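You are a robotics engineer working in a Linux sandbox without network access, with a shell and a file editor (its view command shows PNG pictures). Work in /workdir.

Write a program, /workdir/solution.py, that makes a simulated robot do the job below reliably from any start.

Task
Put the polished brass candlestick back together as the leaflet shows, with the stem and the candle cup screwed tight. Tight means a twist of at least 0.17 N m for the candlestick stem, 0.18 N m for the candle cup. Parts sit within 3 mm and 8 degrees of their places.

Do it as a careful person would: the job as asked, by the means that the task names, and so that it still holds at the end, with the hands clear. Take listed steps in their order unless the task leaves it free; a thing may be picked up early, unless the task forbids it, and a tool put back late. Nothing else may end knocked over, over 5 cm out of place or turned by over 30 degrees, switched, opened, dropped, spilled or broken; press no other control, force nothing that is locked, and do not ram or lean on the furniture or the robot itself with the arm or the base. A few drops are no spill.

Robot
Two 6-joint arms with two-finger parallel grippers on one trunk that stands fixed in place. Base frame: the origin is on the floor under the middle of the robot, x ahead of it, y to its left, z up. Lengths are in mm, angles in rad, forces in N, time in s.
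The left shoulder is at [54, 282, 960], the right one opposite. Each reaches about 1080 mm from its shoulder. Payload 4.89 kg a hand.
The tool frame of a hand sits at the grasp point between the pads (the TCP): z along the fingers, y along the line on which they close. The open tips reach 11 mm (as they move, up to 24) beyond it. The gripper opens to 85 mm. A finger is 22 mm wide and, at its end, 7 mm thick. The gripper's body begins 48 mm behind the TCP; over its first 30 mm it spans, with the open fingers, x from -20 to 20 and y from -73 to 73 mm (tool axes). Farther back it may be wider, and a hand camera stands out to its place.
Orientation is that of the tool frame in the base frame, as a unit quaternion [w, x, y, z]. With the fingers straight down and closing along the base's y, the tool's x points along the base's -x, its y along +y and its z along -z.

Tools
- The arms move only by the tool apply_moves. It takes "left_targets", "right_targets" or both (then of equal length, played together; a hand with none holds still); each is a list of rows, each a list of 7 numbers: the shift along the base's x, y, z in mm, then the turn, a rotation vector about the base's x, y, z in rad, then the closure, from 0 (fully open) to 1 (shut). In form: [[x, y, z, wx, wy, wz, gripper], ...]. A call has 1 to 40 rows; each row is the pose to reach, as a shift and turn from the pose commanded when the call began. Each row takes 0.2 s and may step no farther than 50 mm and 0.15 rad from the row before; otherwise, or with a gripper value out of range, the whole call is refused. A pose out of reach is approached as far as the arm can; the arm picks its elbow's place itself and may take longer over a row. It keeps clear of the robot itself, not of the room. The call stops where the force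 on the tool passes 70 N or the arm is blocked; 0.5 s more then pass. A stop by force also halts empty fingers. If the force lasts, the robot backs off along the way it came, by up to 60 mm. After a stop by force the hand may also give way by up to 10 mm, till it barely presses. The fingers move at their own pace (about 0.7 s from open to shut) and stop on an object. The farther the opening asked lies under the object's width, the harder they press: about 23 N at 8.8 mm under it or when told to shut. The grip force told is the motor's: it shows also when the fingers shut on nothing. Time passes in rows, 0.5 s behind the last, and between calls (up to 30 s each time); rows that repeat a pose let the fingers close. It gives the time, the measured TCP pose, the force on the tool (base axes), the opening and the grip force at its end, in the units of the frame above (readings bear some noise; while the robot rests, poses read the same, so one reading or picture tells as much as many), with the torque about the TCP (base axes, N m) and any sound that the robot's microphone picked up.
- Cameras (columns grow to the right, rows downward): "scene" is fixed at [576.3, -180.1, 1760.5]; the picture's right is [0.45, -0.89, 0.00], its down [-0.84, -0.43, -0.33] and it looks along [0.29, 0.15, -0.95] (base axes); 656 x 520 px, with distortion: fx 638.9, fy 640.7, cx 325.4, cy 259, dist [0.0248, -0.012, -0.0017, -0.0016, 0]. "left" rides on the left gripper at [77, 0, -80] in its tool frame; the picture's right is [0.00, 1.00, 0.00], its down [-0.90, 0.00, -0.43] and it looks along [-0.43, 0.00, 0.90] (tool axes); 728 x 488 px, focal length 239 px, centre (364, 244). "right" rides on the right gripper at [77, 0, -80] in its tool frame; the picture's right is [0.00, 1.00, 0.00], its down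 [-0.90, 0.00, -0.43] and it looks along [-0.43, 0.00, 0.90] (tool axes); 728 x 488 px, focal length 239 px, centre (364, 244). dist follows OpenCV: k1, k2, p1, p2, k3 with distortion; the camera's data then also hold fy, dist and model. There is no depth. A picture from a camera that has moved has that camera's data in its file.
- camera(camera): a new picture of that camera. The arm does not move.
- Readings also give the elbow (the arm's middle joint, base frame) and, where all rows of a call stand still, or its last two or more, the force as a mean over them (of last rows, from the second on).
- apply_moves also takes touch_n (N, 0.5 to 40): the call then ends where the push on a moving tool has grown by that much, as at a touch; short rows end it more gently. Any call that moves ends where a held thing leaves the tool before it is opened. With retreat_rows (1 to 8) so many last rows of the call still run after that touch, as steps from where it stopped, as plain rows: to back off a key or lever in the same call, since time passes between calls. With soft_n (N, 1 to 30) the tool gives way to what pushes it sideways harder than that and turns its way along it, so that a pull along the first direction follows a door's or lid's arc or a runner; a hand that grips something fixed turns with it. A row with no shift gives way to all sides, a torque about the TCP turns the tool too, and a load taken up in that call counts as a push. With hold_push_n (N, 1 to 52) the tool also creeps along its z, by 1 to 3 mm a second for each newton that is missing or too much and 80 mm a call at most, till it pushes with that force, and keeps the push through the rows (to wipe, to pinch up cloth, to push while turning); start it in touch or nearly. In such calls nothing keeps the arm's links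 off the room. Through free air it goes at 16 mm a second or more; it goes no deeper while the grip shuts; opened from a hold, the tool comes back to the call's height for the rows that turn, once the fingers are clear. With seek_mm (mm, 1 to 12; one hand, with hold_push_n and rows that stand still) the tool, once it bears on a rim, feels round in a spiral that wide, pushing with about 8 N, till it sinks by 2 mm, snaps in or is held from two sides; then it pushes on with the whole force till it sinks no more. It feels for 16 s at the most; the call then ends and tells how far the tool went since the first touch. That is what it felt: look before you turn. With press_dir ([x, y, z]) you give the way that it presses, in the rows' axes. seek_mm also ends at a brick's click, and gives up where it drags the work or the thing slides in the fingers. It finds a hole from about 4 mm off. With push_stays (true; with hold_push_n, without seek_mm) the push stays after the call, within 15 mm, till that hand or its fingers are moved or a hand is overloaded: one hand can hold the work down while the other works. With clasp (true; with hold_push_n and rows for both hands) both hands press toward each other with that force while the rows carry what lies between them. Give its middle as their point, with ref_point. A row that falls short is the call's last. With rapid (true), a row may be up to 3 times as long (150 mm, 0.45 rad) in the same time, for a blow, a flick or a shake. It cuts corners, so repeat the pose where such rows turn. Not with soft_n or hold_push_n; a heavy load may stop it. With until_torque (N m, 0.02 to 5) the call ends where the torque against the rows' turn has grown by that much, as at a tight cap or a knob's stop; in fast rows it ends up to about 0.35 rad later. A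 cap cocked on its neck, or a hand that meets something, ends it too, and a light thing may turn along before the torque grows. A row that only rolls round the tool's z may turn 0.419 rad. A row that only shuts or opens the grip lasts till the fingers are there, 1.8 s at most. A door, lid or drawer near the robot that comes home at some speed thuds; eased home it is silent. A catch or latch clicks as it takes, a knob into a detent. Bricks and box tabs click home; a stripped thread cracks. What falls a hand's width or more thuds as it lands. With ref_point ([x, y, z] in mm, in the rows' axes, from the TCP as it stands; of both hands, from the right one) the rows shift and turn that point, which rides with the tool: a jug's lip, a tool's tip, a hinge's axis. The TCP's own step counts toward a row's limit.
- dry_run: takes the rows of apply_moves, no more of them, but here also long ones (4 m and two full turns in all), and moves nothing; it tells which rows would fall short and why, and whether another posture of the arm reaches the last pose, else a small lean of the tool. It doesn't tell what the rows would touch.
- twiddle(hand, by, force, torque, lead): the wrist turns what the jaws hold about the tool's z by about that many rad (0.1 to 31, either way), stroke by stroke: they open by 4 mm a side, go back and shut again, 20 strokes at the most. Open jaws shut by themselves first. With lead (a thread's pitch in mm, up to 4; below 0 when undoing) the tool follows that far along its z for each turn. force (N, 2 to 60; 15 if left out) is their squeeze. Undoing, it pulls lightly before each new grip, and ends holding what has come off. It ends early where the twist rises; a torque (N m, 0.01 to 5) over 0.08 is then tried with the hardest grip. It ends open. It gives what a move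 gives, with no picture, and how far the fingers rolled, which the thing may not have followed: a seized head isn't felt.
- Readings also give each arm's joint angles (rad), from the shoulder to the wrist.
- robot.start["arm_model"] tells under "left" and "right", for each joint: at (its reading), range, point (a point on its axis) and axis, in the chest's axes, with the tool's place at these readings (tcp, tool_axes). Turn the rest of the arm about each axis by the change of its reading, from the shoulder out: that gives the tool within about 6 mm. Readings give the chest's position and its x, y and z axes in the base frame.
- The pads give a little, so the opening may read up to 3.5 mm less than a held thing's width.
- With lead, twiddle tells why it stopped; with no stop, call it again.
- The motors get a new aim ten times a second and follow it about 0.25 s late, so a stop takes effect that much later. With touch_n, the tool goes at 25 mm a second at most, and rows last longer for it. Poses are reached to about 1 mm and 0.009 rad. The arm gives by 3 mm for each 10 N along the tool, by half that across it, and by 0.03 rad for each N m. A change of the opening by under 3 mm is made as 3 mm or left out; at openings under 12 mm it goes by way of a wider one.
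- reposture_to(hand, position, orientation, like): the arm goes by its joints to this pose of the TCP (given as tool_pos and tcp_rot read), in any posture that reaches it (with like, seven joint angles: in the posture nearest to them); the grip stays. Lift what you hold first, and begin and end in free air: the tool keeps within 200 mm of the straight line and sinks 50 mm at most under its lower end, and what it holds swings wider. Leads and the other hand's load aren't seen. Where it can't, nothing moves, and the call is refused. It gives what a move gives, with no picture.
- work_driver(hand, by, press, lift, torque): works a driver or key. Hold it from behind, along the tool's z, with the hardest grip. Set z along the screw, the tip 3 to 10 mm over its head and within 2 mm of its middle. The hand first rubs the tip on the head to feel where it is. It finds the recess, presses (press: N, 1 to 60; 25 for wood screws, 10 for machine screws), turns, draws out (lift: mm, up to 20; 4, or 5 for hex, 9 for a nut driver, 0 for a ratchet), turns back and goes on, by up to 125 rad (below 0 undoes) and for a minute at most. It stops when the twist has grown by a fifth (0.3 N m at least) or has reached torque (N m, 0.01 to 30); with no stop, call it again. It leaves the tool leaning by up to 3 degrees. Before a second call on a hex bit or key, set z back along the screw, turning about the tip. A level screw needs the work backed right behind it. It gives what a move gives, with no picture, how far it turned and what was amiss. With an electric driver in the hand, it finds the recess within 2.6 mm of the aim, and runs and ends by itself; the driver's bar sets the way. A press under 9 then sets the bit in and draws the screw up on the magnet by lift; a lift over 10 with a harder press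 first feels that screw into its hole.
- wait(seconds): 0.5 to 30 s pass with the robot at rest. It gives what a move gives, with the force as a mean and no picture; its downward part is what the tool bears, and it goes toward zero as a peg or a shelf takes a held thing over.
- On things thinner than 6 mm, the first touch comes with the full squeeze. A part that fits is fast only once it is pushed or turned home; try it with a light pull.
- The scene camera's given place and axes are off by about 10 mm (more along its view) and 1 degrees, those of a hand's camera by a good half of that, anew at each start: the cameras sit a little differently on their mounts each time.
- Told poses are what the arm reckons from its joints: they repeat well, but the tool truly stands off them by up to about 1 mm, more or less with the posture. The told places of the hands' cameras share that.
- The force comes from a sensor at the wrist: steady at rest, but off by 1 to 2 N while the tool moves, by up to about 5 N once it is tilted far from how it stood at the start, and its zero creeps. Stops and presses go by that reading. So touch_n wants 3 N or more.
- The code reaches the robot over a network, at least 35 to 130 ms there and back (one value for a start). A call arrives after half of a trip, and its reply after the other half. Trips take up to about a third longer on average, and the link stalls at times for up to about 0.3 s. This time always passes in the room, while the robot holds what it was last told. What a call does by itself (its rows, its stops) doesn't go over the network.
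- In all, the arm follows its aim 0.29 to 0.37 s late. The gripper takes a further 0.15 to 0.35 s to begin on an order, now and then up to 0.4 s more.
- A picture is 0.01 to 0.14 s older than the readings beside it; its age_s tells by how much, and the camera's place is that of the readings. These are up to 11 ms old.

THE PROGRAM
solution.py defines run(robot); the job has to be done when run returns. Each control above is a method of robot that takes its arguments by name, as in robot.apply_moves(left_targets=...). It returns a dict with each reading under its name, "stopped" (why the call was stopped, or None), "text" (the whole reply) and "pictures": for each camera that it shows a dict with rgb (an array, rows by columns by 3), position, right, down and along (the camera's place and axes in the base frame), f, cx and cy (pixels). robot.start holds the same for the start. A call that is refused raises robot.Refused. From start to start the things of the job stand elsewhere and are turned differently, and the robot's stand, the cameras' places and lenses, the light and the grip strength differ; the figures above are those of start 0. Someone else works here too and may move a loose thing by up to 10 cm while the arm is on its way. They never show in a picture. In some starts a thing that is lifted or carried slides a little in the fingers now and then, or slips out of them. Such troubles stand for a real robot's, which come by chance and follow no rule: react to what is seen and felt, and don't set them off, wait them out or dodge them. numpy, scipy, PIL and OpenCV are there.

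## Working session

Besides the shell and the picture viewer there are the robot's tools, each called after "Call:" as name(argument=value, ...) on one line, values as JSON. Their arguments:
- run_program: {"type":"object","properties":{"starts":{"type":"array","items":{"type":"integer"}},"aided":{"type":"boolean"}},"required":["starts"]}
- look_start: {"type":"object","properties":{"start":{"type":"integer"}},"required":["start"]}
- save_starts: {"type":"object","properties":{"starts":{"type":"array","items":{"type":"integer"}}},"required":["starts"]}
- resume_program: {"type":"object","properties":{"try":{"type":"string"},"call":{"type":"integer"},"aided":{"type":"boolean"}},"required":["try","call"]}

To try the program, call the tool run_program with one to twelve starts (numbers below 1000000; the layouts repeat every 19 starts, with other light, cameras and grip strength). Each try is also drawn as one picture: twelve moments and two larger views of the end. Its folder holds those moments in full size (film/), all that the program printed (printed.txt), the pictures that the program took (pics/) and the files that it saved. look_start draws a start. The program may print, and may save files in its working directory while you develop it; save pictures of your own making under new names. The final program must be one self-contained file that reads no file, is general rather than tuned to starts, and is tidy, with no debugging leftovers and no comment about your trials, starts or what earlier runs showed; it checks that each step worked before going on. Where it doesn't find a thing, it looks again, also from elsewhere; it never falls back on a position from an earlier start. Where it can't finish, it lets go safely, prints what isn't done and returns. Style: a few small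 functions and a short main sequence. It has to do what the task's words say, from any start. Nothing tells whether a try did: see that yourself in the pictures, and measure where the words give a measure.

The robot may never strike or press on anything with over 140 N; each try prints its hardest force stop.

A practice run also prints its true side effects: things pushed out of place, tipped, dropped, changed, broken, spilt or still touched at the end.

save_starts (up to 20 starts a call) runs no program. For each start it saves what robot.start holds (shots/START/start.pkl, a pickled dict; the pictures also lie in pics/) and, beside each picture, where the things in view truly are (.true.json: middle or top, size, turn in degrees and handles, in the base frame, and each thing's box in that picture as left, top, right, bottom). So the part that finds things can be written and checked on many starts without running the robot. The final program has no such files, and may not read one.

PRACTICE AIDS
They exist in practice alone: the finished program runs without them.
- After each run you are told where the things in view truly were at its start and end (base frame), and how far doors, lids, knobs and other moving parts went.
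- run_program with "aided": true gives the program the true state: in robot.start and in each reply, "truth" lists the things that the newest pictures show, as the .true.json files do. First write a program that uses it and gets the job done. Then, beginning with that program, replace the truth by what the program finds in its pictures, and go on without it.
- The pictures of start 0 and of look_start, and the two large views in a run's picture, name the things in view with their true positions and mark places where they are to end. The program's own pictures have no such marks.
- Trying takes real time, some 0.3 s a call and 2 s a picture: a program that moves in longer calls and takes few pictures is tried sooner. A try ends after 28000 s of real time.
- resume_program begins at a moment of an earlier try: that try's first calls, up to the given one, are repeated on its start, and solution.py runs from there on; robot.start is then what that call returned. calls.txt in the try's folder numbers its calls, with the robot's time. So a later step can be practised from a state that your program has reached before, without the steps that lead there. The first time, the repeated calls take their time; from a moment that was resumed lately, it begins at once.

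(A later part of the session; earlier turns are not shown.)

View /tmp/a.png

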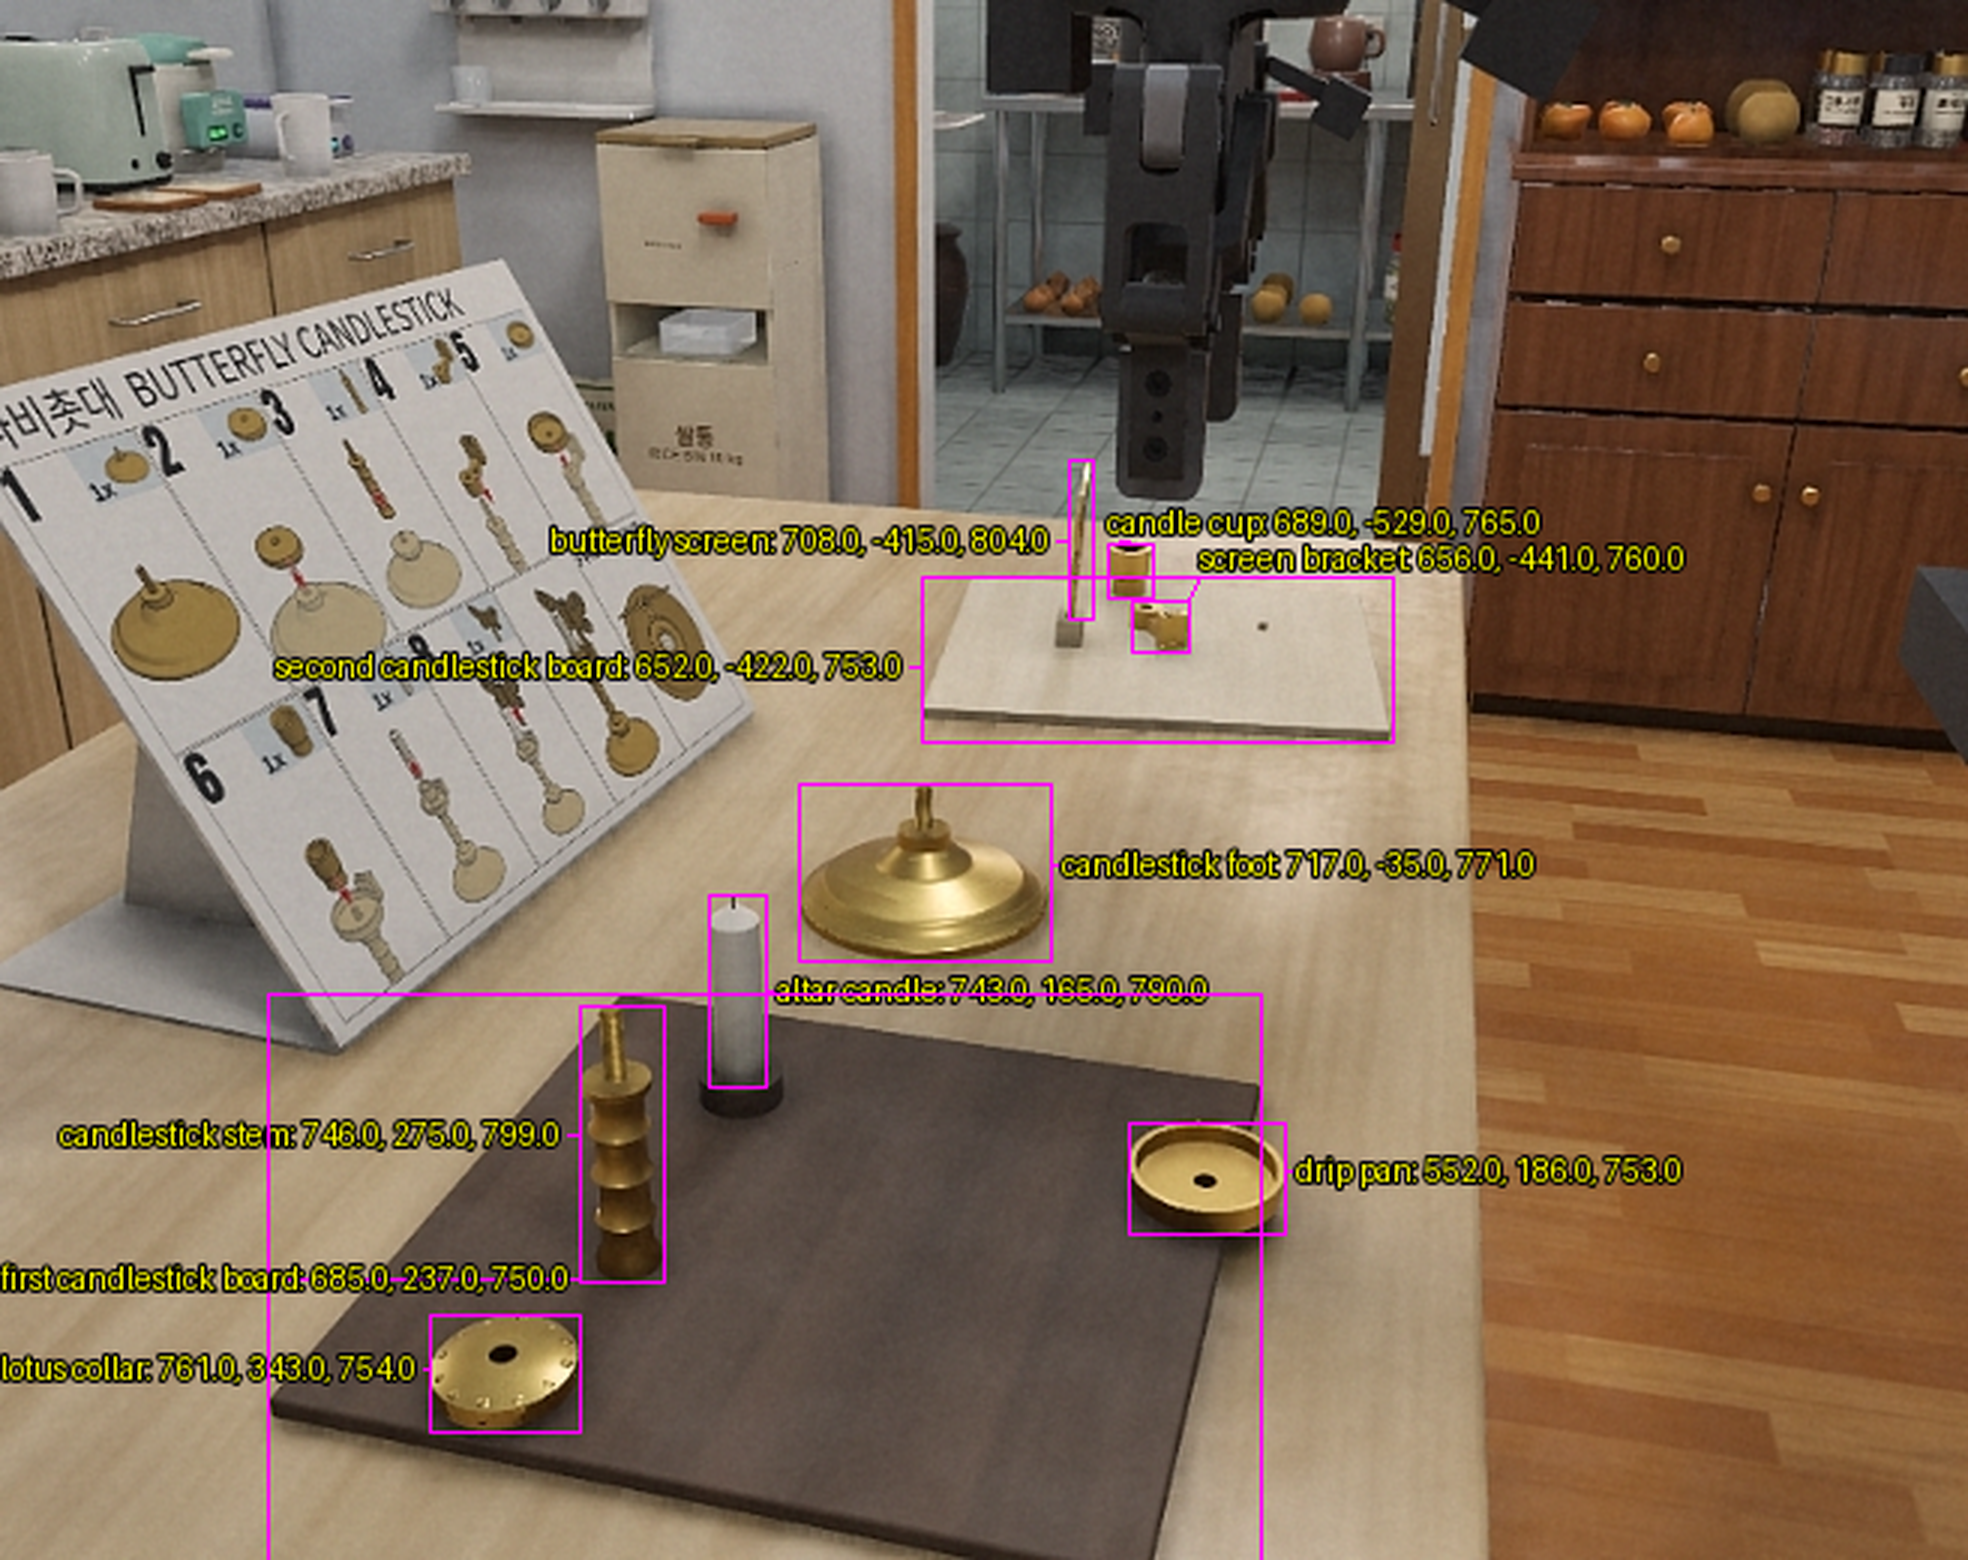

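```bash
mkdir -p /workdir/dev; cd /workdir; cat > dev/base0.py <<'E'
import numpy as np, pickle, time
from scipy.spatial.transform import Rotation as Rot
def pose(r,h):
    q=r[h+'_tcp_rot']; return np.array(r[h+'_tool_pos']),Rot.from_quat([q[1],q[2],q[3],q[0]])
def ori(yaw=0,lean=0):
    return Rot.from_euler('z',yaw,degrees=True)*Rot.from_euler('y',180-lean,degrees=True)
class R:
    def __init__(s,robot):
        s.robot=robot; s.r=robot.start; s.g={'left':0,'right':0}; s.log=[]
    def go(s,h,p,R=None,g=None,step=45,**kw):
        p0,R0=pose(s.r,h)
        if R is None: R=R0
        if g is not None: s.g[h]=g
        d=np.array(p,float)-p0; w=(R*R0.inv()).as_rotvec()
        n=int(max(1,np.ceil(np.linalg.norm(d)/step),np.ceil(np.linalg.norm(w)/0.14)))
        rows=[[*(d*i/n),*(w*i/n),s.g[h]] for i in range(1,n+1)]
        rows=[[float(x) for x in r] for r in rows]
        s.r=s.robot.apply_moves(**{h+'_targets':rows},**kw)
        e=pose(s.r,h)
        print('go',h,np.round(p,1),'->',e[0],'ang',round(np.degrees((e[1]*R.inv()).magnitude()),2),s.r['stopped'],'F',s.r[h+'_wrist_force'],'M',s.r[h+'_moment'],'w',s.r[h+'_grip_width'],s.r[h+'_finger_force'],'t',s.r['time_s'])
        return s.r
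    def look(s,c,tag=''):
        r=s.robot.camera(camera=c)
        s.log.append((tag,c,r))
        return r
    def save(s): pickle.dump(s.log,open('log.pkl','wb'))
def truth(r):
    return r.get('truth')
E
cat dev/base0.py > solution.py; cat >> solution.py <<'E'
def run(robot):
    b=R(robot)
    print(robot.start.keys()); print(robot.start.get('truth'))
    r=b.go('right',[760,-89,1000],ori(0))
    print(r['text']); print(r.keys(), r['pictures'].keys())
    r=b.look('right'); print(r['text']); print(r.keys())
    b.go('right',[900,-110,1000],ori(-8,25)); b.look('right')
    b.go('right',[950,-190,900],ori(-8,40)); b.look('right')
    b.go('right',[950,-30,900],ori(-8,40)); b.look('right')
    b.go('right',[800,-89,950],ori(0,0)); 
    b.go('right',[803,-89,835],ori(0,0)); b.look('right')
    b.go('right',[803,-89,950],ori(0,0)); 
    b.go('right',[800,-313,950],ori(0,0)); b.look('right')
    b.go('right',[835,-313,900],ori(0,0)); b.look('right')
    b.go('right',[820,-313,810],ori(0,0)); b.look('right')
    b.go('right',[815,-477,950],ori(0,0)); 
    b.go('right',[815,-477,810],ori(0,0)); b.look('right')
    b.go('right',[700,-400,1000],ori(0,0)); 
    b.go('left',[731,163,900],ori(0,0)); b.look('left')
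    b.go('left',[731,163,790],ori(0,0)); b.look('left')
    b.go('left',[731,163,900],ori(0,0)); 
    b.go('left',[847,82,900],ori(0,0)); 
    b.go('left',[847,82,790],ori(0,0)); b.look('left')
    b.go('left',[847,82,900],ori(0,0)); 
    b.go('left',[900,245,900],ori(0,0)); 
    b.go('left',[900,245,830],ori(0,0)); b.look('left')
    b.go('left',[800,245,950],ori(0,0)); 
    print(robot.dry_run(left_targets=[[300,0,0,0,0,0,0]]))
    b.save()
E
```

```text
(no output)
```

Call:
run_program(starts=[0], aided=true)

```text
start 0: the program ran to its end; ended at 36 s after 36 calls; force stops 0; side effects: none; picture: runs/003_start0/film.png
truly, at the start (base frame, mm): candlestick foot middle [803.0, -89.0, 771.0], turned 121.0 degrees; lotus collar middle [847.0, 82.0, 754.0], turned -129.0 degrees; screen bracket middle [835.0, -313.0, 760.0], turned 86.0 degrees; drip pan middle [731.0, 163.0, 751.0], turned 161.0 degrees; altar candle middle [945.0, 135.0, 790.0], turned -87.0 degrees; butterfly screen middle [898.0, -349.0, 804.0], turned -88.0 degrees; candlestick stem middle [940.0, 245.0, 799.0], turned -87.0 degrees; candle cup middle [815.0, -477.0, 765.0], turned 30.0 degrees; second candlestick board middle [842.0, -351.0, 753.0], turned -88.0 degrees; first candlestick board middle [882.0, 202.0, 750.0], turned -87.0 degrees
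truly, at the end (base frame, mm): candlestick foot middle [803.0, -89.0, 771.0], turned 121.0 degrees; lotus collar middle [847.0, 82.0, 754.0], turned -129.0 degrees; screen bracket middle [835.0, -313.0, 760.0], turned 86.0 degrees; drip pan middle [731.0, 163.0, 751.0], turned 161.0 degrees; altar candle middle [945.0, 135.0, 790.0], turned -87.0 degrees; butterfly screen middle [898.0, -349.0, 804.0], turned -88.0 degrees; candlestick stem middle [940.0, 245.0, 799.0], turned -87.0 degrees; candle cup middle [815.0, -477.0, 765.0], turned 30.0 degrees; first candlestick board middle [882.0, 202.0, 750.0], turned -87.0 degrees; second candlestick board middle [842.0, -351.0, 753.0], turned -88.0 degrees
None F [0.0, 0.3, 0.1] M [-0.05, 0.02, 0.0] w 85.3 0.1 t 29.5
go left [847  82 790] -> [847.3  82.6 790.5] ang 0.11 None F [-0.2, 0.0, -0.1] M [0.01, -0.03, 0.0] w 85.3 0.1 t 30.7
go left [847  82 900] -> [846.8  81.5 898.5] ang 0.11 None F [0.0, 0.0, -1.1] M [0.0, 0.0, 0.01] w 85.3 0.0 t 32.0
go left [900 245 900] -> [899.8 245.3 900.2] ang 0.38 None F [0.2, 0.1, -0.6] M [-0.02, 0.04, 0.02] w 85.3 0.0 t 33.4
go left [900 245 830] -> [899.9 245.1 830.2] ang 0.11 None F [0.3, -0.1, 0.1] M [0.02, 0.05, 0.0] w 85.3 0.0 t 34.5
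go left [800 245 950] -> [799.9 245.1 950.1] ang 0.36 None F [0.6, 0.2, -0.5] M [-0.01, 0.1, 0.0] w 85.3 0.1 t 35.9
{'stopped': None, 'text': 'left hand would fall short: row 1 (row 1: joint 3 at its end (1 is at the shoulder); short by 163.0 mm and 0.0 rad; no clear posture reaches the last pose from here)', 'left hand would fall short': 'row 1 (row 1: joint 3 at its end (1 is at the shoulder); short by 163.0 mm and 0.0 rad; no clear posture reaches the last pose from here)', 'truth': [{'name': 'candlestick foot', 'centre': [803.0, -89.0, 771.0], 'size': [124.0, 124.0, 62.0], 'yaw': 121.0, 'tilt': 0, 'foot_top_z': [740.0, 802.0]}, {'name': 'lotus collar', 'centre': [847.0, 82.0, 754.0], 'size': [46.0, 44.0, 12.0], 'yaw': -129.0, 'tilt': 0, 'foot_top_z': [748.0, 760.0]}, {'name': 'screen bracket', 'centre': [835.0, -313.0, 760.0], 'size': [23.0, 63.0, 24.0], 'yaw': 86.0, 'tilt': 0, 'foot_top_z': [748.0, 772.0]}, {'name': 'drip pan', 'centre': [731.0, 163.0, 751.0], 'size': [58.0, 57.0, 11.0], 'yaw': 161.0, 'tilt': 13, 'foot_top_z': [737.0, 765.0]}, {'name': 'altar candle', 'centre': [945.0, 135.0, 790.0], 'size': [20.0, 20.0, 85.0], 'yaw': -87.0, 'tilt': 0, 'foot_top_z': [748.0, 833.0]}, {'name': 'butterfly screen', 'centre': [898.0, -349.0, 804.0], 'size': [106.0, 4.0, 113.0], 'yaw': -88.0, 'tilt': 4, 'foot_top_z': [748.0, 861.0]}, {'name': 'candlestick stem', 'centre': [940.0, 245.0, 799.0], 'size': [24.0, 24.0, 102.0], 'yaw': -87.0, 'tilt': 0, 'foot_top_z': [748.0, 850.0]}, {'name': 'candle cup', 'centre': [815.0, -477.0, 765.0], 'size': [31.0, 31.0, 34.0], 'yaw': 30.0, 'tilt': 0, 'foot_top_z': [748.0, 782.0]}, {'name': 'first candlestick board', 'centre': [882.0, 202.0, 750.0], 'size': [270.0, 285.0, 20.0], 'yaw': -87.0, 'tilt': 0, 'foot_top_z': [740.0, 760.0]}, {'name':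 'second candlestick board', 'centre': [842.0, -351.0, 753.0], 'size': [270.0, 285.0, 26.0], 'yaw': -88.0, 'tilt': 0, 'foot_top_z': [740.0, 766.0]}], 'pictures': {}}
```

```bash
cd /workdir; ls runs/003_start0 runs/003_start0/pics; cut -c1-400 runs/003_start0/printed.txt | head -70; cat runs/003_start0/calls.txt | head -8
```

```text
runs/003_start0:
calls.txt
film
film.png
log.pkl
pics
printed.txt
solution.py

runs/003_start0/pics:
000_left.json
000_left.png
000_right.json
000_right.png
000_scene.json
000_scene.png
002_right.json
002_right.png
004_right.json
004_right.png
007_right.json
007_right.png
009_right.json
009_right.png
013_right.json
013_right.png
016_right.json
016_right.png
019_right.json
019_right.png
021_right.json
021_right.png
025_right.json
025_right.png
028_left.json
028_left.png
030_left.json
030_left.png
035_left.json
035_left.png
040_left.json
040_left.png
dict_keys(['stopped', 'text', 'time_s', 'left_tool_pos', 'left_tcp_rot', 'left_wrist_force', 'left_moment', 'left_grip_width', 'left_finger_force', 'left_joint angles', 'left_elbow', 'right_tool_pos', 'right_tcp_rot', 'right_wrist_force', 'right_moment', 'right_grip_width', 'right_finger_force', 'right_joint angles', 'right_elbow', 'chest position', 'chest axes', 'truth', 'pictures', 'arm_model'])
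[{'name': 'candlestick foot', 'centre': [803.0, -89.0, 771.0], 'size': [124.0, 124.0, 62.0], 'yaw': 121.0, 'tilt': 0, 'foot_top_z': [740.0, 802.0]}, {'name': 'lotus collar', 'centre': [847.0, 82.0, 754.0], 'size': [46.0, 44.0, 12.0], 'yaw': -129.0, 'tilt': 0, 'foot_top_z': [748.0, 760.0]}, {'name': 'screen bracket', 'centre': [835.0, -313.0, 760.0], 'size': [23.0, 63.0, 24.0], 'yaw': 86.0, 'tilt':
go right [ 760  -89 1000] -> [760.6 -88.6 999.8] ang 0.2 None F [0.8, -0.1, -0.6] M [0.02, 0.1, 0.0] w 85.3 0.1 t 2.2
time_s: 2.2
left_tool_pos: [639.4, 260.7, 1048.0]
left_tcp_rot: [0.001, 0.0, 1.0, 0.0]
left_wrist_force: [0.2, 0.1, -0.5]
left_moment: [-0.01, 0.01, 0.0]
left_grip_width: 85.3
left_finger_force: 0.1
left_joint angles: [0.044, 0.243, 0.0, 1.539, 1.784, 1.571, 0.044]
left_elbow: [162.0, 409.2, 1372.9]
right_tool_pos: [760.6, -88.6, 999.8]
right_tcp_rot: [-0.001, -0.001, 1.0, -0.001]
right_wrist_force: [0.8, -0.1, -0.6]
right_moment: [0.02, 0.1, 0.0]
right_grip_width: 85.3
right_finger_force: 0.1
right_joint angles: [0.269, 0.7, 0.0, 0.981, 1.679, 1.573, 0.267]
right_elbow: [321.9, -340.8, 1285.0]
right joints allow a turn about the tool's z of: [2.793, -3.316]
chest position: [0.1, -0.0, 959.9]
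chest axes: [[1.0, 0.0002, -0.0001], [-0.0002, 1.0, 0.0], [0.0001, 0.0, 1.0]]
dict_keys(['stopped', 'text', 'time_s', 'left_tool_pos', 'left_tcp_rot', 'left_wrist_force', 'left_moment', 'left_grip_width', 'left_finger_force', 'left_joint angles', 'left_elbow', 'right_tool_pos', 'right_tcp_rot', 'right_wrist_force', 'right_moment', 'right_grip_width', 'right_finger_force', 'right_joint angles', 'right_elbow', "right joints allow a turn about the tool's z of", 'chest position
taken
dict_keys(['stopped', 'text', 'taken', 'truth', 'pictures'])
go right [ 900 -110 1000] -> [ 899.2 -110.5 1000.1] ang 0.27 None F [0.4, 0.6, -0.2] M [-0.11, 0.09, -0.06] w 85.3 0.0 t 3.7
go right [ 950 -190  900] -> [ 950.  -190.8  900.5] ang 0.37 None F [0.7, 0.0, 0.3] M [-0.06, 0.18, -0.04] w 85.3 0.0 t 5.2
go right [950 -30 900] -> [951.1 -30.8 899.5] ang 0.27 None F [0.6, 0.4, -0.3] M [-0.12, 0.09, -0.07] w 85.3 0.0 t 7.5
go right [800 -89 950] -> [798.7 -87.7 950. ] ang 0.38 None F [1.1, 0.2, -0.1] M [-0.03, 0.17, 0.01] w 85.3 0.0 t 10.6
go right [803 -89 835] -> [802.9 -88.2 834.9] ang 0.36 None F [-0.1, 0.2, 0.2] M [0.01, -0.01, 0.01] w 85.3 0.1 t 11.8
go right [803 -89 950] -> [803.7 -89.  949.5] ang 0.58 None F [0.6, 0.5, -0.7] M [-0.07, 0.07, 0.01] w 85.3 0.1 t 13.1
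go right [ 800 -313  950] -> [ 799.2 -313.4  951.1] ang 0.36 None F [0.5, 0.8, -0.3] M [-0.11, 0.08, 0.0] w 85.3 0.1 t 14.7
go right [ 835 -313  900] -> [ 835.7 -313.   899.3] ang 0.73 None F [-0.1, 0.5, -0.1] M [-0.08, -0.02, 0.0] w 85.3 0.2 t 15.8
go right [ 820 -313  810] -> [ 820.2 -312.5  810. ] ang 0.26 None F [0.3, 0.5, -0.3] M [-0.07, 0.05, 0.01] w 85.3 0.1 t 17.1
go right [ 815 -477  950] -> [ 815.1 -477.   950.2] ang 0.23 None F [0.0, 0.6, 0.1] M [-0.09, 0.0, 0.0] w 85.3 0.1 t 19.6
go right [ 815 -477  810] -> [ 814.3 -477.1  810.6] ang 0.26 None F [0.4, 0.1, -0.1] M [0.0, 0.05, 0.01] w 85.3 0.0 t 21.9
go right [ 700 -400 1000] -> [ 699.9 -400.5  999.9] ang 0.32 None F [0.2, 0.4, -0.3] M [-0.05, 0.03, 0.0] w 85.3 0.2 t 23.8
go left [731 163 900] -> [730.5 162.5 900.8] ang 0.16 None F [-0.4, 0.3, 0.2] M [-0.06, -0.04, 0.01] w 85.3 0.0 t 25.4
go left [731 163 790] -> [730.8 162.7 789.7] ang 0.0 None F [0.2, -0.1, 0.1] M [0.02, 0.04, -0.01] w 85.3 0.1 t 26.7
go left [731 163 900] -> [731.2 163.7 900.2] ang 0.11 None F [0.3, -0.1, -0.5] M [0.02, 0.04, -0.01] w 85.3 0.1 t 28.0
go left [847  82 900] -> [847.2  81.6 899.8] ang 0.16 None F [0.0, 0.3, 0.1] M [-0.05, 0.02, 0.0] w 85.3 0.1 t 29.5
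go left [847  82 790] -> [847.3  82.6 790.5] ang 0.11 None F [-0.2, 0.0, -0.1] M [0.01, -0.03, 0.0] w 85.3 0.1 t 30.7
go left [847  82 900] -> [846.8  81.5 898.5] ang 0.11 None F [0.0, 0.0, -1.1] M [0.0, 0.0, 0.01] w 85.3 0.0 t 32.0
go left [900 245 900] -> [899.8 245.3 900.2] ang 0.38 None F [0.2, 0.1, -0.6] M [-0.02, 0.04, 0.02] w 85.3 0.0 t 33.4
go left [900 245 830] -> [899.9 245.1 830.2] ang 0.11 None F [0.3, -0.1, 0.1] M [0.02, 0.05, 0.0] w 85.3 0.0 t 34.5
go left [800 245 950] -> [799.9 245.1 950.1] ang 0.36 None F [0.6, 0.2, -0.5] M [-0.01, 0.1, 0.0] w 85.3 0.1 t 35.9
{'stopped': None, 'text': 'left hand would fall short: row 1 (row 1: joint 3 at its end (1 is at the shoulder); short by 163.0 mm and 0.0 rad; no clear posture reaches the last pose from here)', 'left hand would fall short': 'row 1 (row 1: joint 3 at its end (1 is at the shoulder); short by 163.0 mm and 0.0 rad; no clear posture reaches the last pose from here)', 'truth': [{'name': 'candlestick fo
1 2.2 s apply_moves
2 2.2 s camera
3 3.7 s apply_moves
4 3.7 s camera
5 5.2 s apply_moves
6 5.2 s camera
7 7.5 s apply_moves
8 7.6 s camera
```

View /workdir/runs/003_start0/film.png

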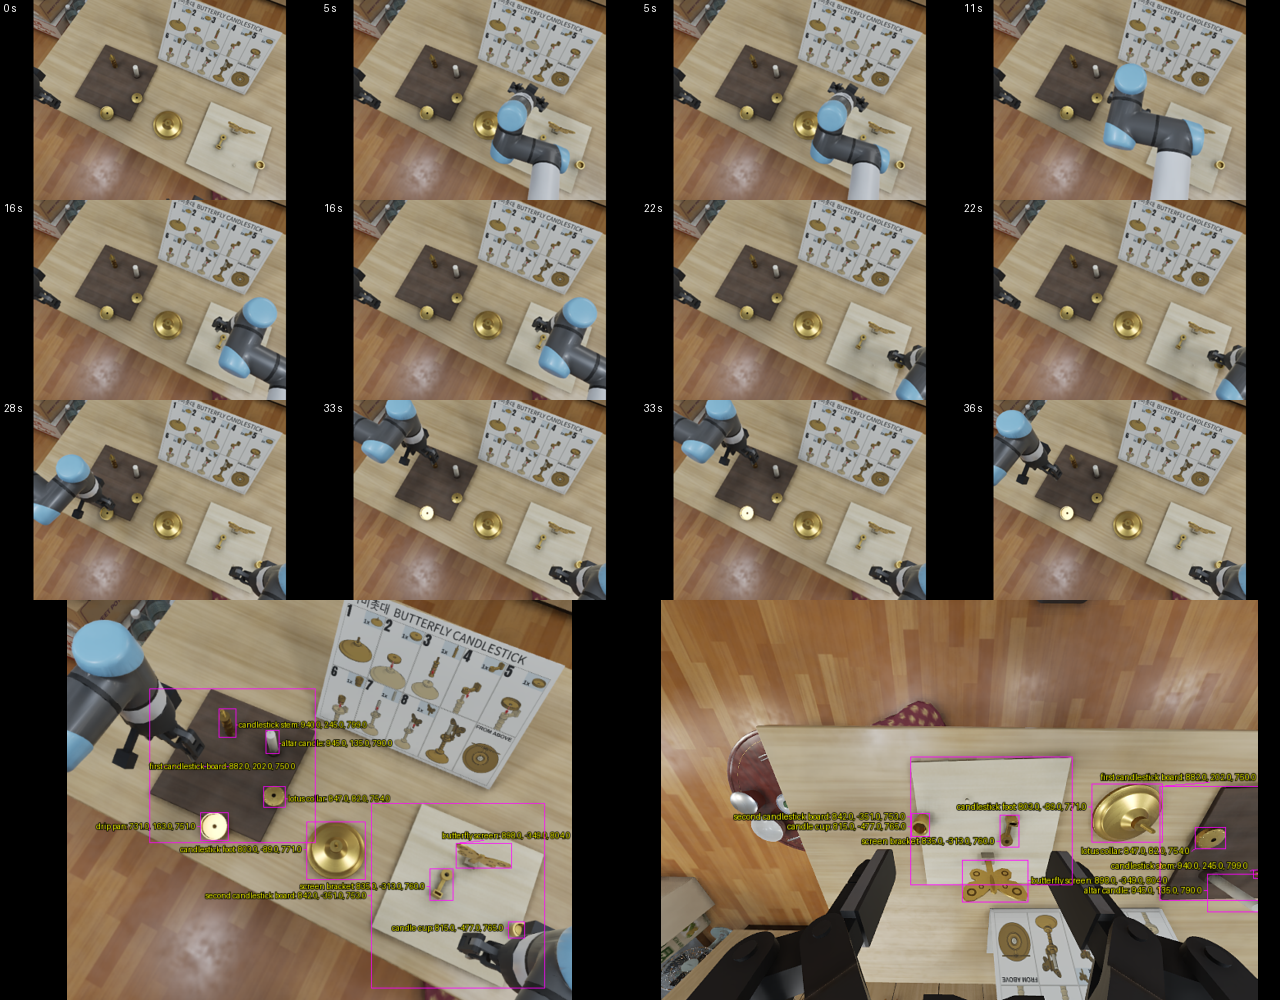

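```bash
cd /workdir; cat > dev/mont.py <<'E'
import sys
from PIL import Image, ImageDraw
def mont(files,out,cols=3,rot=True,crop=None,scale=1):
    ims=[]
    for f in files:
        im=Image.open(f).convert('RGB')
        if crop: im=im.crop(crop)
        if rot and 'scene' not in f: im=im.rotate(180)
        if scale!=1: im=im.resize((int(im.width*scale),int(im.height*scale)),Image.LANCZOS)
        ImageDraw.Draw(im).text((3,3),'/'.join(f.split('/')[-3:]),fill=(255,255,0))
        ims.append(im)
    w=max(i.width for i in ims);h=max(i.height for i in ims)
    W=Image.new('RGB',(w*cols,h*((len(ims)+cols-1)//cols)))
    for k,i in enumerate(ims): W.paste(i,(w*(k%cols),h*(k//cols)))
    W.save(out)
E
cd dev; python3 -c "
from mont import *
P='../runs/003_start0/pics/'
mont([P+x+'.png' for x in ['004_right','007_right','009_right','002_right']],'/tmp/a.png',2,scale=1.35)
mont([P+x+'.png' for x in ['013_right','019_right','021_right','025_right','030_left','035_left']],'/tmp/b.png',3,crop=(200,130,528,400),scale=2)
mont([P+x+'.png' for x in ['040_left','028_left','016_right']],'/tmp/c.png',3,crop=(200,130,528,488),scale=2)
"
```

```text
(no output)
```

View /tmp/a.png

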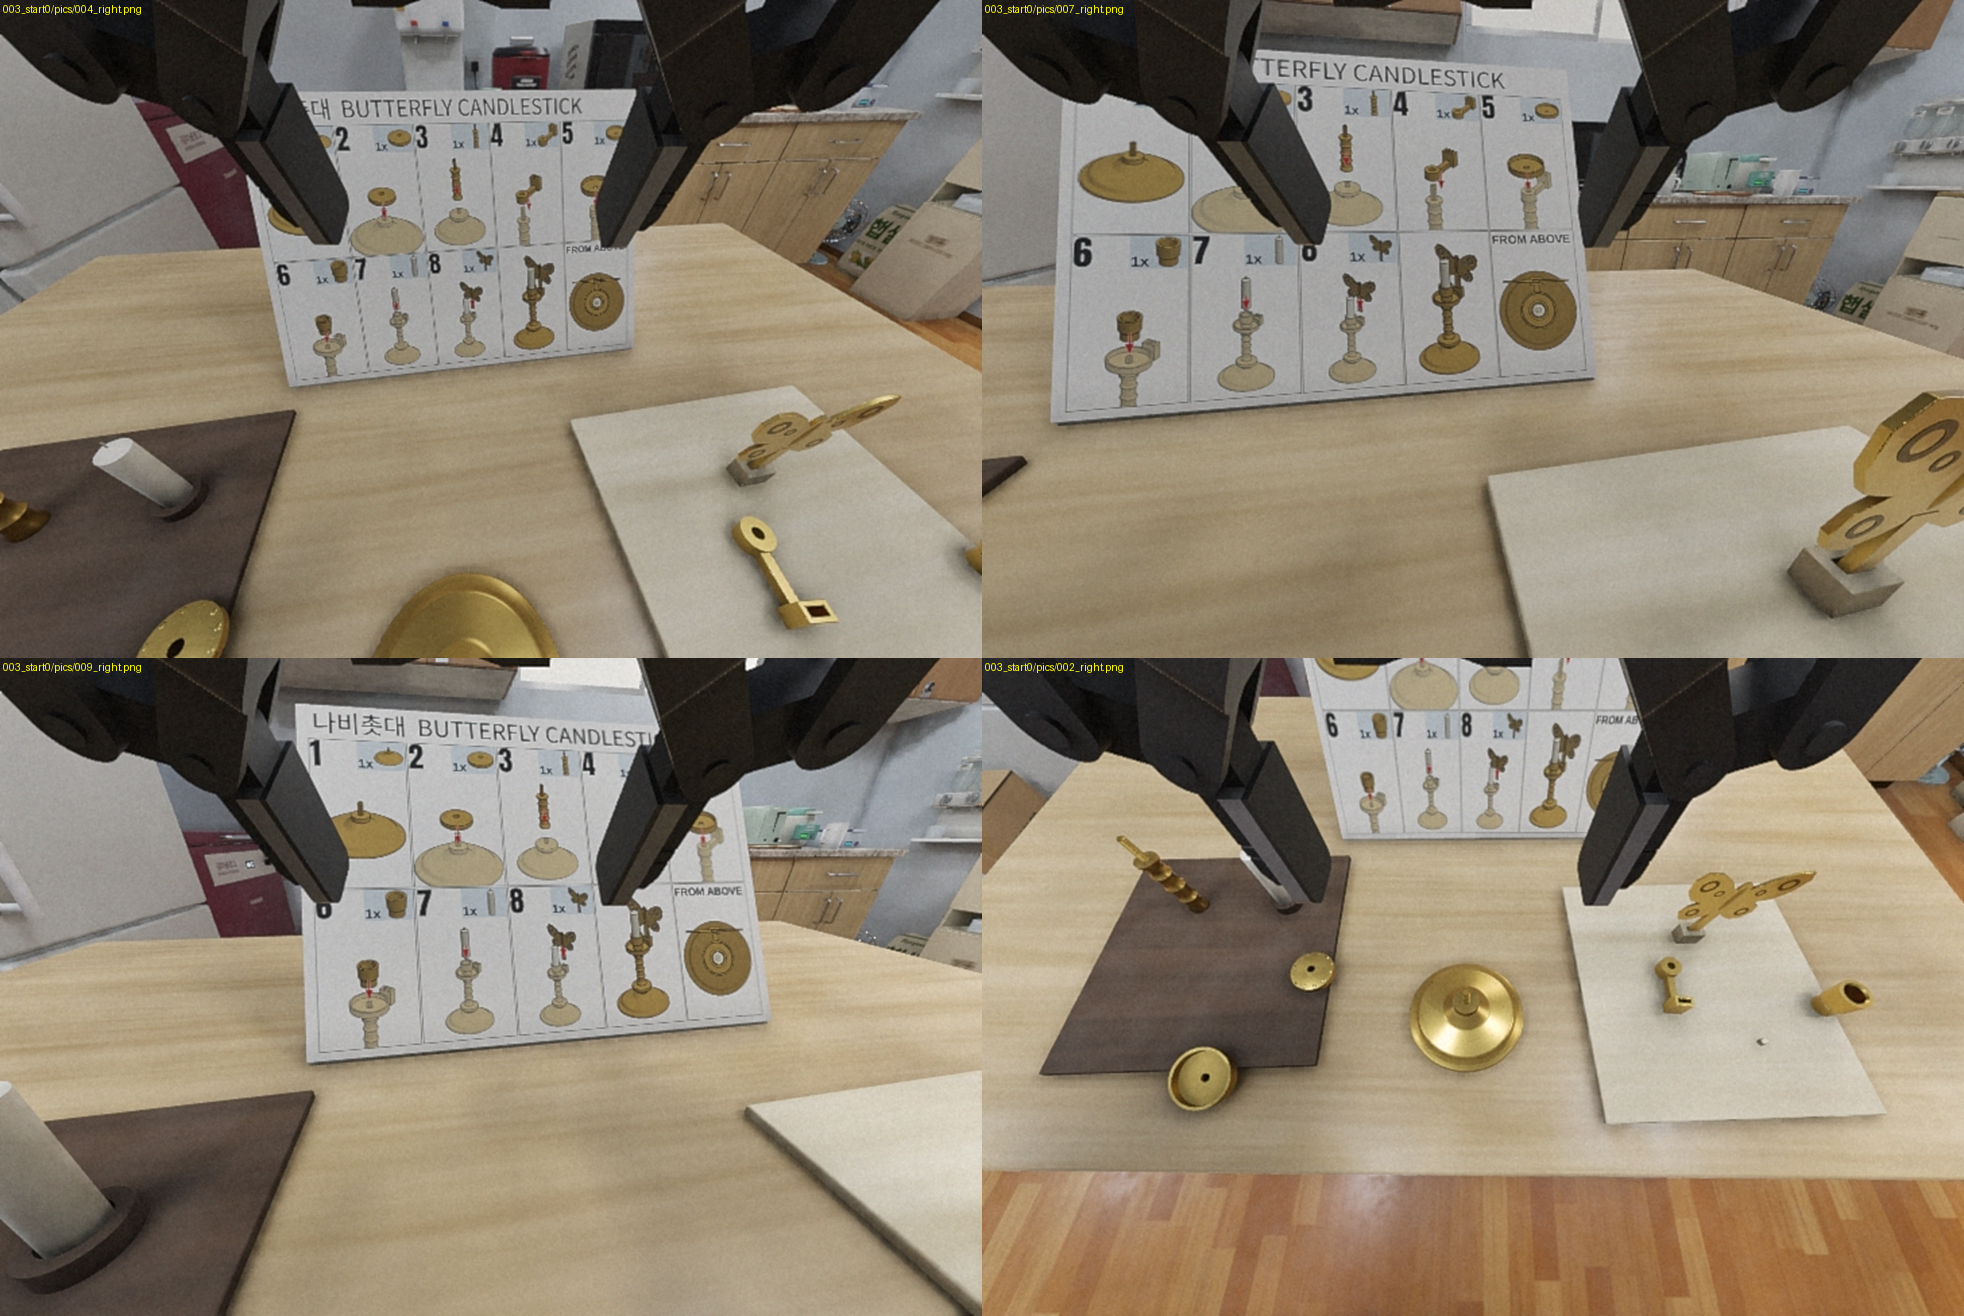

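View /tmp/b.png

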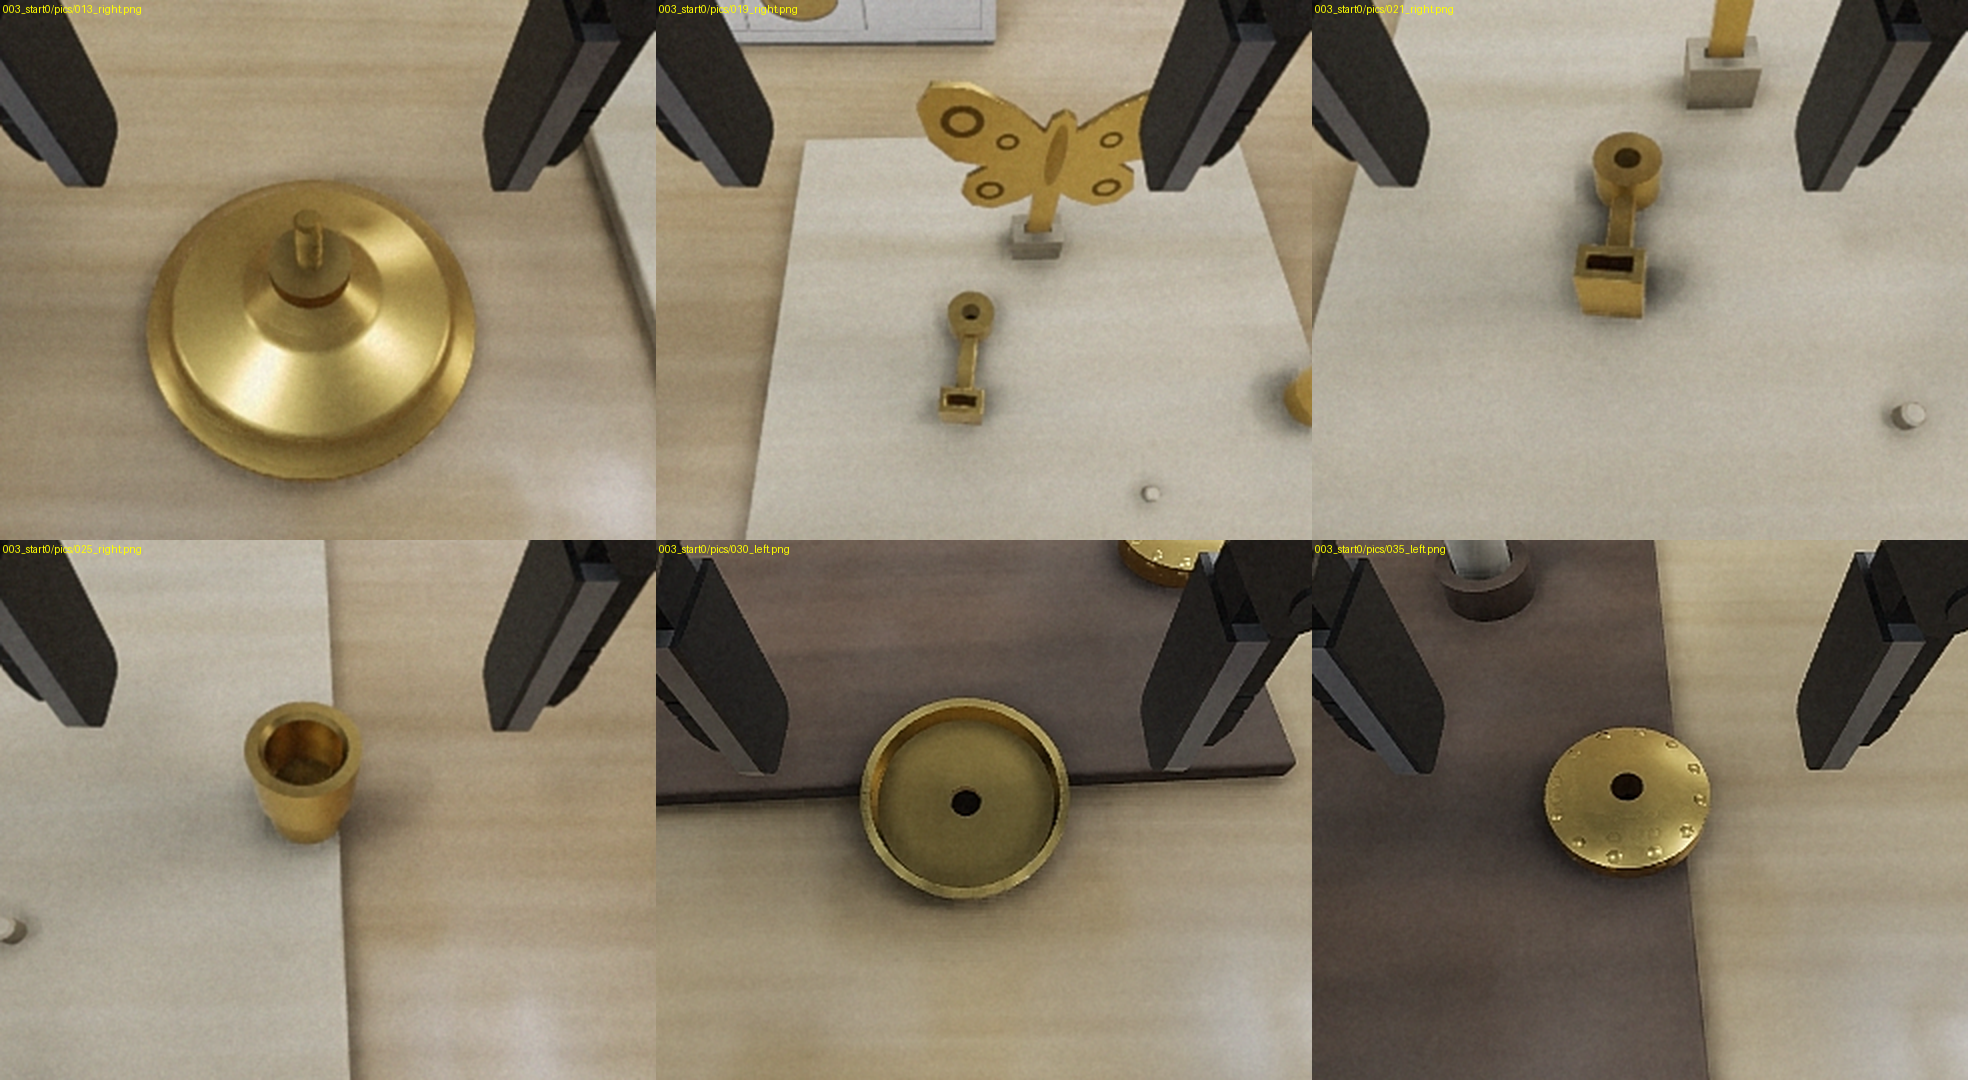

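View /tmp/c.png

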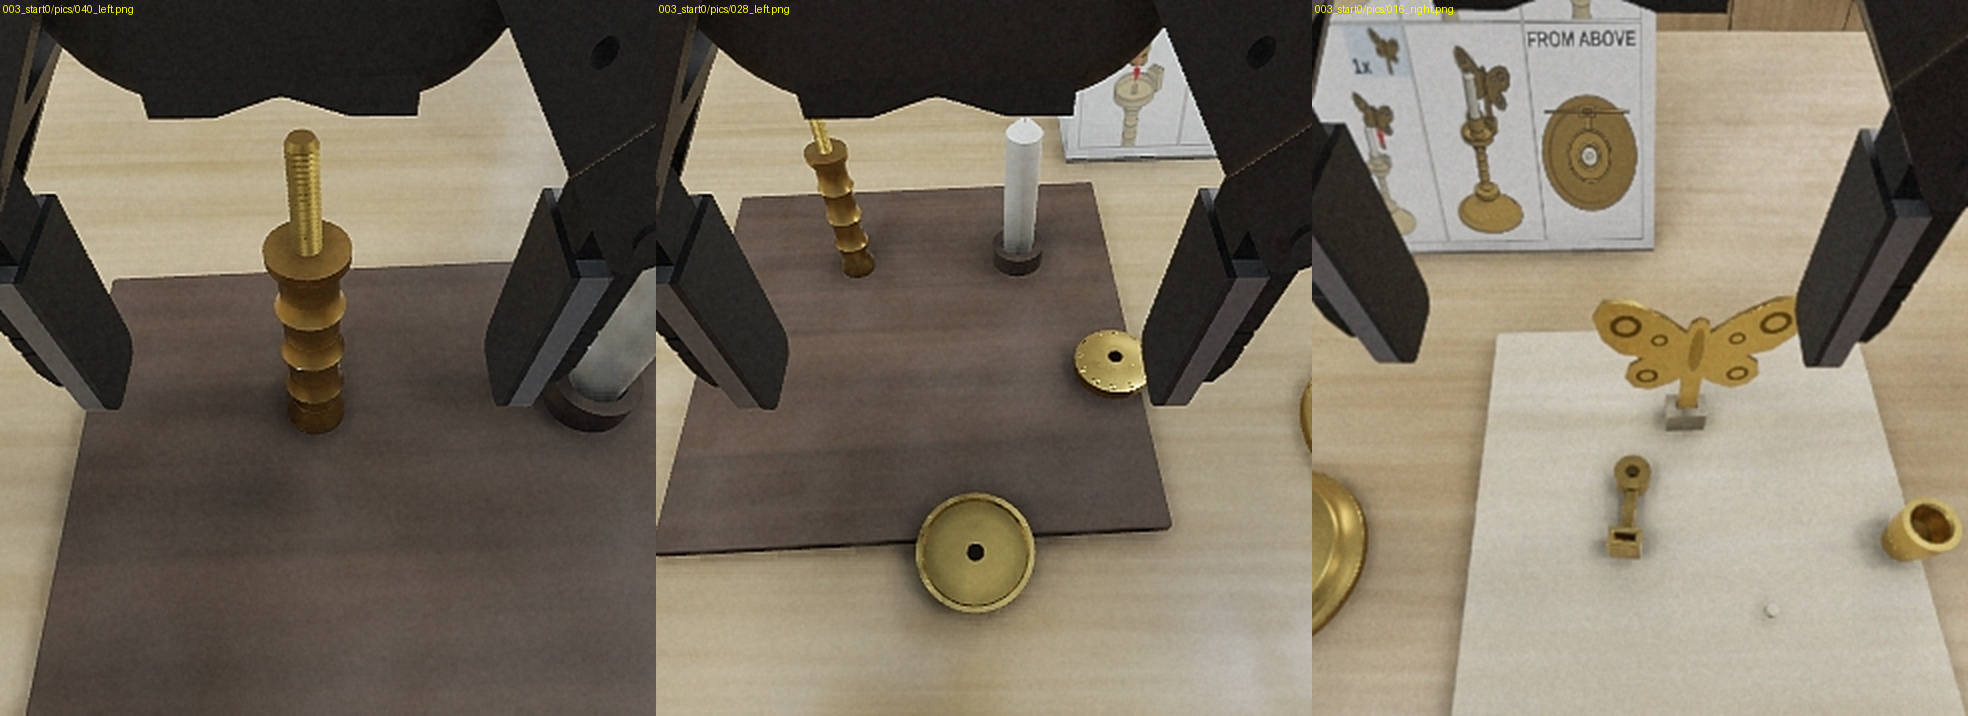

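```bash
cd /workdir; cat > dev/base0.py <<'E'
import numpy as np, pickle, time
from scipy.spatial.transform import Rotation as Rot
def pose(r,h):
    q=r[h+'_tcp_rot']; return np.array(r[h+'_tool_pos']),Rot.from_quat([q[1],q[2],q[3],q[0]])
def ori(yaw=0,lean=0,roll=0):
    return Rot.from_euler('z',yaw,degrees=True)*Rot.from_euler('y',180-lean,degrees=True)*Rot.from_euler('z',-roll,degrees=True)
class R:
    def __init__(s,robot):
        s.robot=robot; s.r=robot.start; s.g={'left':0,'right':0}; s.log=[]; s.quiet=False
    def show(s,h,tag=''):
        r=s.r
        if not s.quiet: print(tag,h[0],r[h+'_tool_pos'],r['stopped'],'F',r[h+'_wrist_force'],'M',r[h+'_moment'],'w',r[h+'_grip_width'],r[h+'_finger_force'],'t',r['time_s'], s.extra())
    def extra(s):
        return [l for l in s.r['text'].split('\n') if not l.startswith(('time_s','left_','right_','chest','left joints','right joints'))]
    def go(s,h,p,R=None,g=None,step=45,rest=2,**kw):
        p0,R0=pose(s.r,h)
        if R is None: R=R0
        if g is not None: s.g[h]=g
        d=np.array(p,float)-p0; w=(R*R0.inv()).as_rotvec()
        n=int(max(1,np.ceil(np.linalg.norm(d)/step),np.ceil(np.linalg.norm(w)/0.14)))
        rows=[[*(d*i/n),*(w*i/n),s.g[h]] for i in range(1,n+1)]
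        rows+=[rows[-1]]*rest
        rows=[[float(x) for x in r] for r in rows]
        s.r=s.robot.apply_moves(**{h+'_targets':rows},**kw)
        e=pose(s.r,h)
        s.show(h,'go %s err %s %.2f'%(np.round(p,1),np.round(e[0]-p,1),np.degrees((e[1]*R.inv()).magnitude())))
        return s.r
    def rel(s,h,d,w=(0,0,0),n=1,rest=0,g=None,**kw):
        if g is not None: s.g[h]=g
        d=np.array(d,float); w=np.array(w,float)
        rows=[[*(d*i/n),*(w*i/n),s.g[h]] for i in range(1,n+1)]
        rows+=[rows[-1]]*rest
        rows=[[float(x) for x in r] for r in rows]
        s.r=s.robot.apply_moves(**{h+'_targets':rows},**kw)
        s.show(h,'rel %s %s'%(d,kw))
        return s.r
    def grip(s,h,width):
        return s.rel(h,[0,0,0],g=float(np.clip(1-width/85,0,1)),rest=2)
    def look(s,c,tag=''):
        r=s.robot.camera(camera=c)
        s.log.append(dict(tag=tag,cam=c,pic=r['pictures'][c],truth=r.get('truth'),state={k:v for k,v in s.r.items() if k not in('pictures','truth','text')}))
        if r.get('truth'): s.r=dict(s.r,truth=r['truth'])
        return r
    def T(s,name):
        for t in s.r.get('truth') or []:
            if name in t['name'] and 'board' not in t['name']: return t
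    def save(s): pickle.dump(s.log,open('log.pkl','wb'))
E
cat dev/base0.py > solution.py; cat >> solution.py <<'E'
def aim(b,h,target,dist,yaw,lean,tag,roll=0):
    R_=ori(yaw,lean,roll)
    cam=np.array(target)-dist*R_.apply([-0.431,0,0.902])
    p=cam-R_.apply([77,0,-80])
    b.go(h,p,R_); b.look(h,tag)
def run(robot):
    b=R(robot)
    T={t['name']:np.array(t['centre']) for t in robot.start['truth']}
    f=T['candlestick foot']
    for h,s in (('right',-1),('left',1)):
        c=T['second candlestick board' if s<0 else 'first candlestick board'].copy(); c[2]=745; c[0]-=30
        for yaw,lean,d in [(0,0,330),(0,-25,330),(60,-20,330),(60,15,400),(0,20,400),(-60,15,400),(-60,-20,330),(0,-10,420)]:
            aim(b,h,c,d,yaw,lean,'cal')
        home=[600,s*350,1000]
        for n in (['candlestick foot','screen bracket','candle cup','butterfly screen'] if s<0 else ['lotus collar','drip pan','candlestick stem','altar candle']):
            t=T[n]; 
            p,_=pose(b.r,h); b.go(h,[p[0],p[1],960])
            tall=n in('butterfly screen','candlestick stem','altar candle')
            for yaw,lean,d in ([(0,0,200),(0,20,190),(25,30,200),(-25,30,200)] if tall else [(0,-20,160),(0,0,160),(40,10,160),(-40,10,160),(0,25,160)]):
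                if n=='screen bracket' and lean<0: continue
                aim(b,h,t+[0,0,10*tall],d+(20 if 'foot' in n else 0),yaw,lean,n)
        p,_=pose(b.r,h); b.go(h,[p[0],p[1],960])
        b.go(h,home,ori(0))
    b.save()
E
```

```text
(no output)
```

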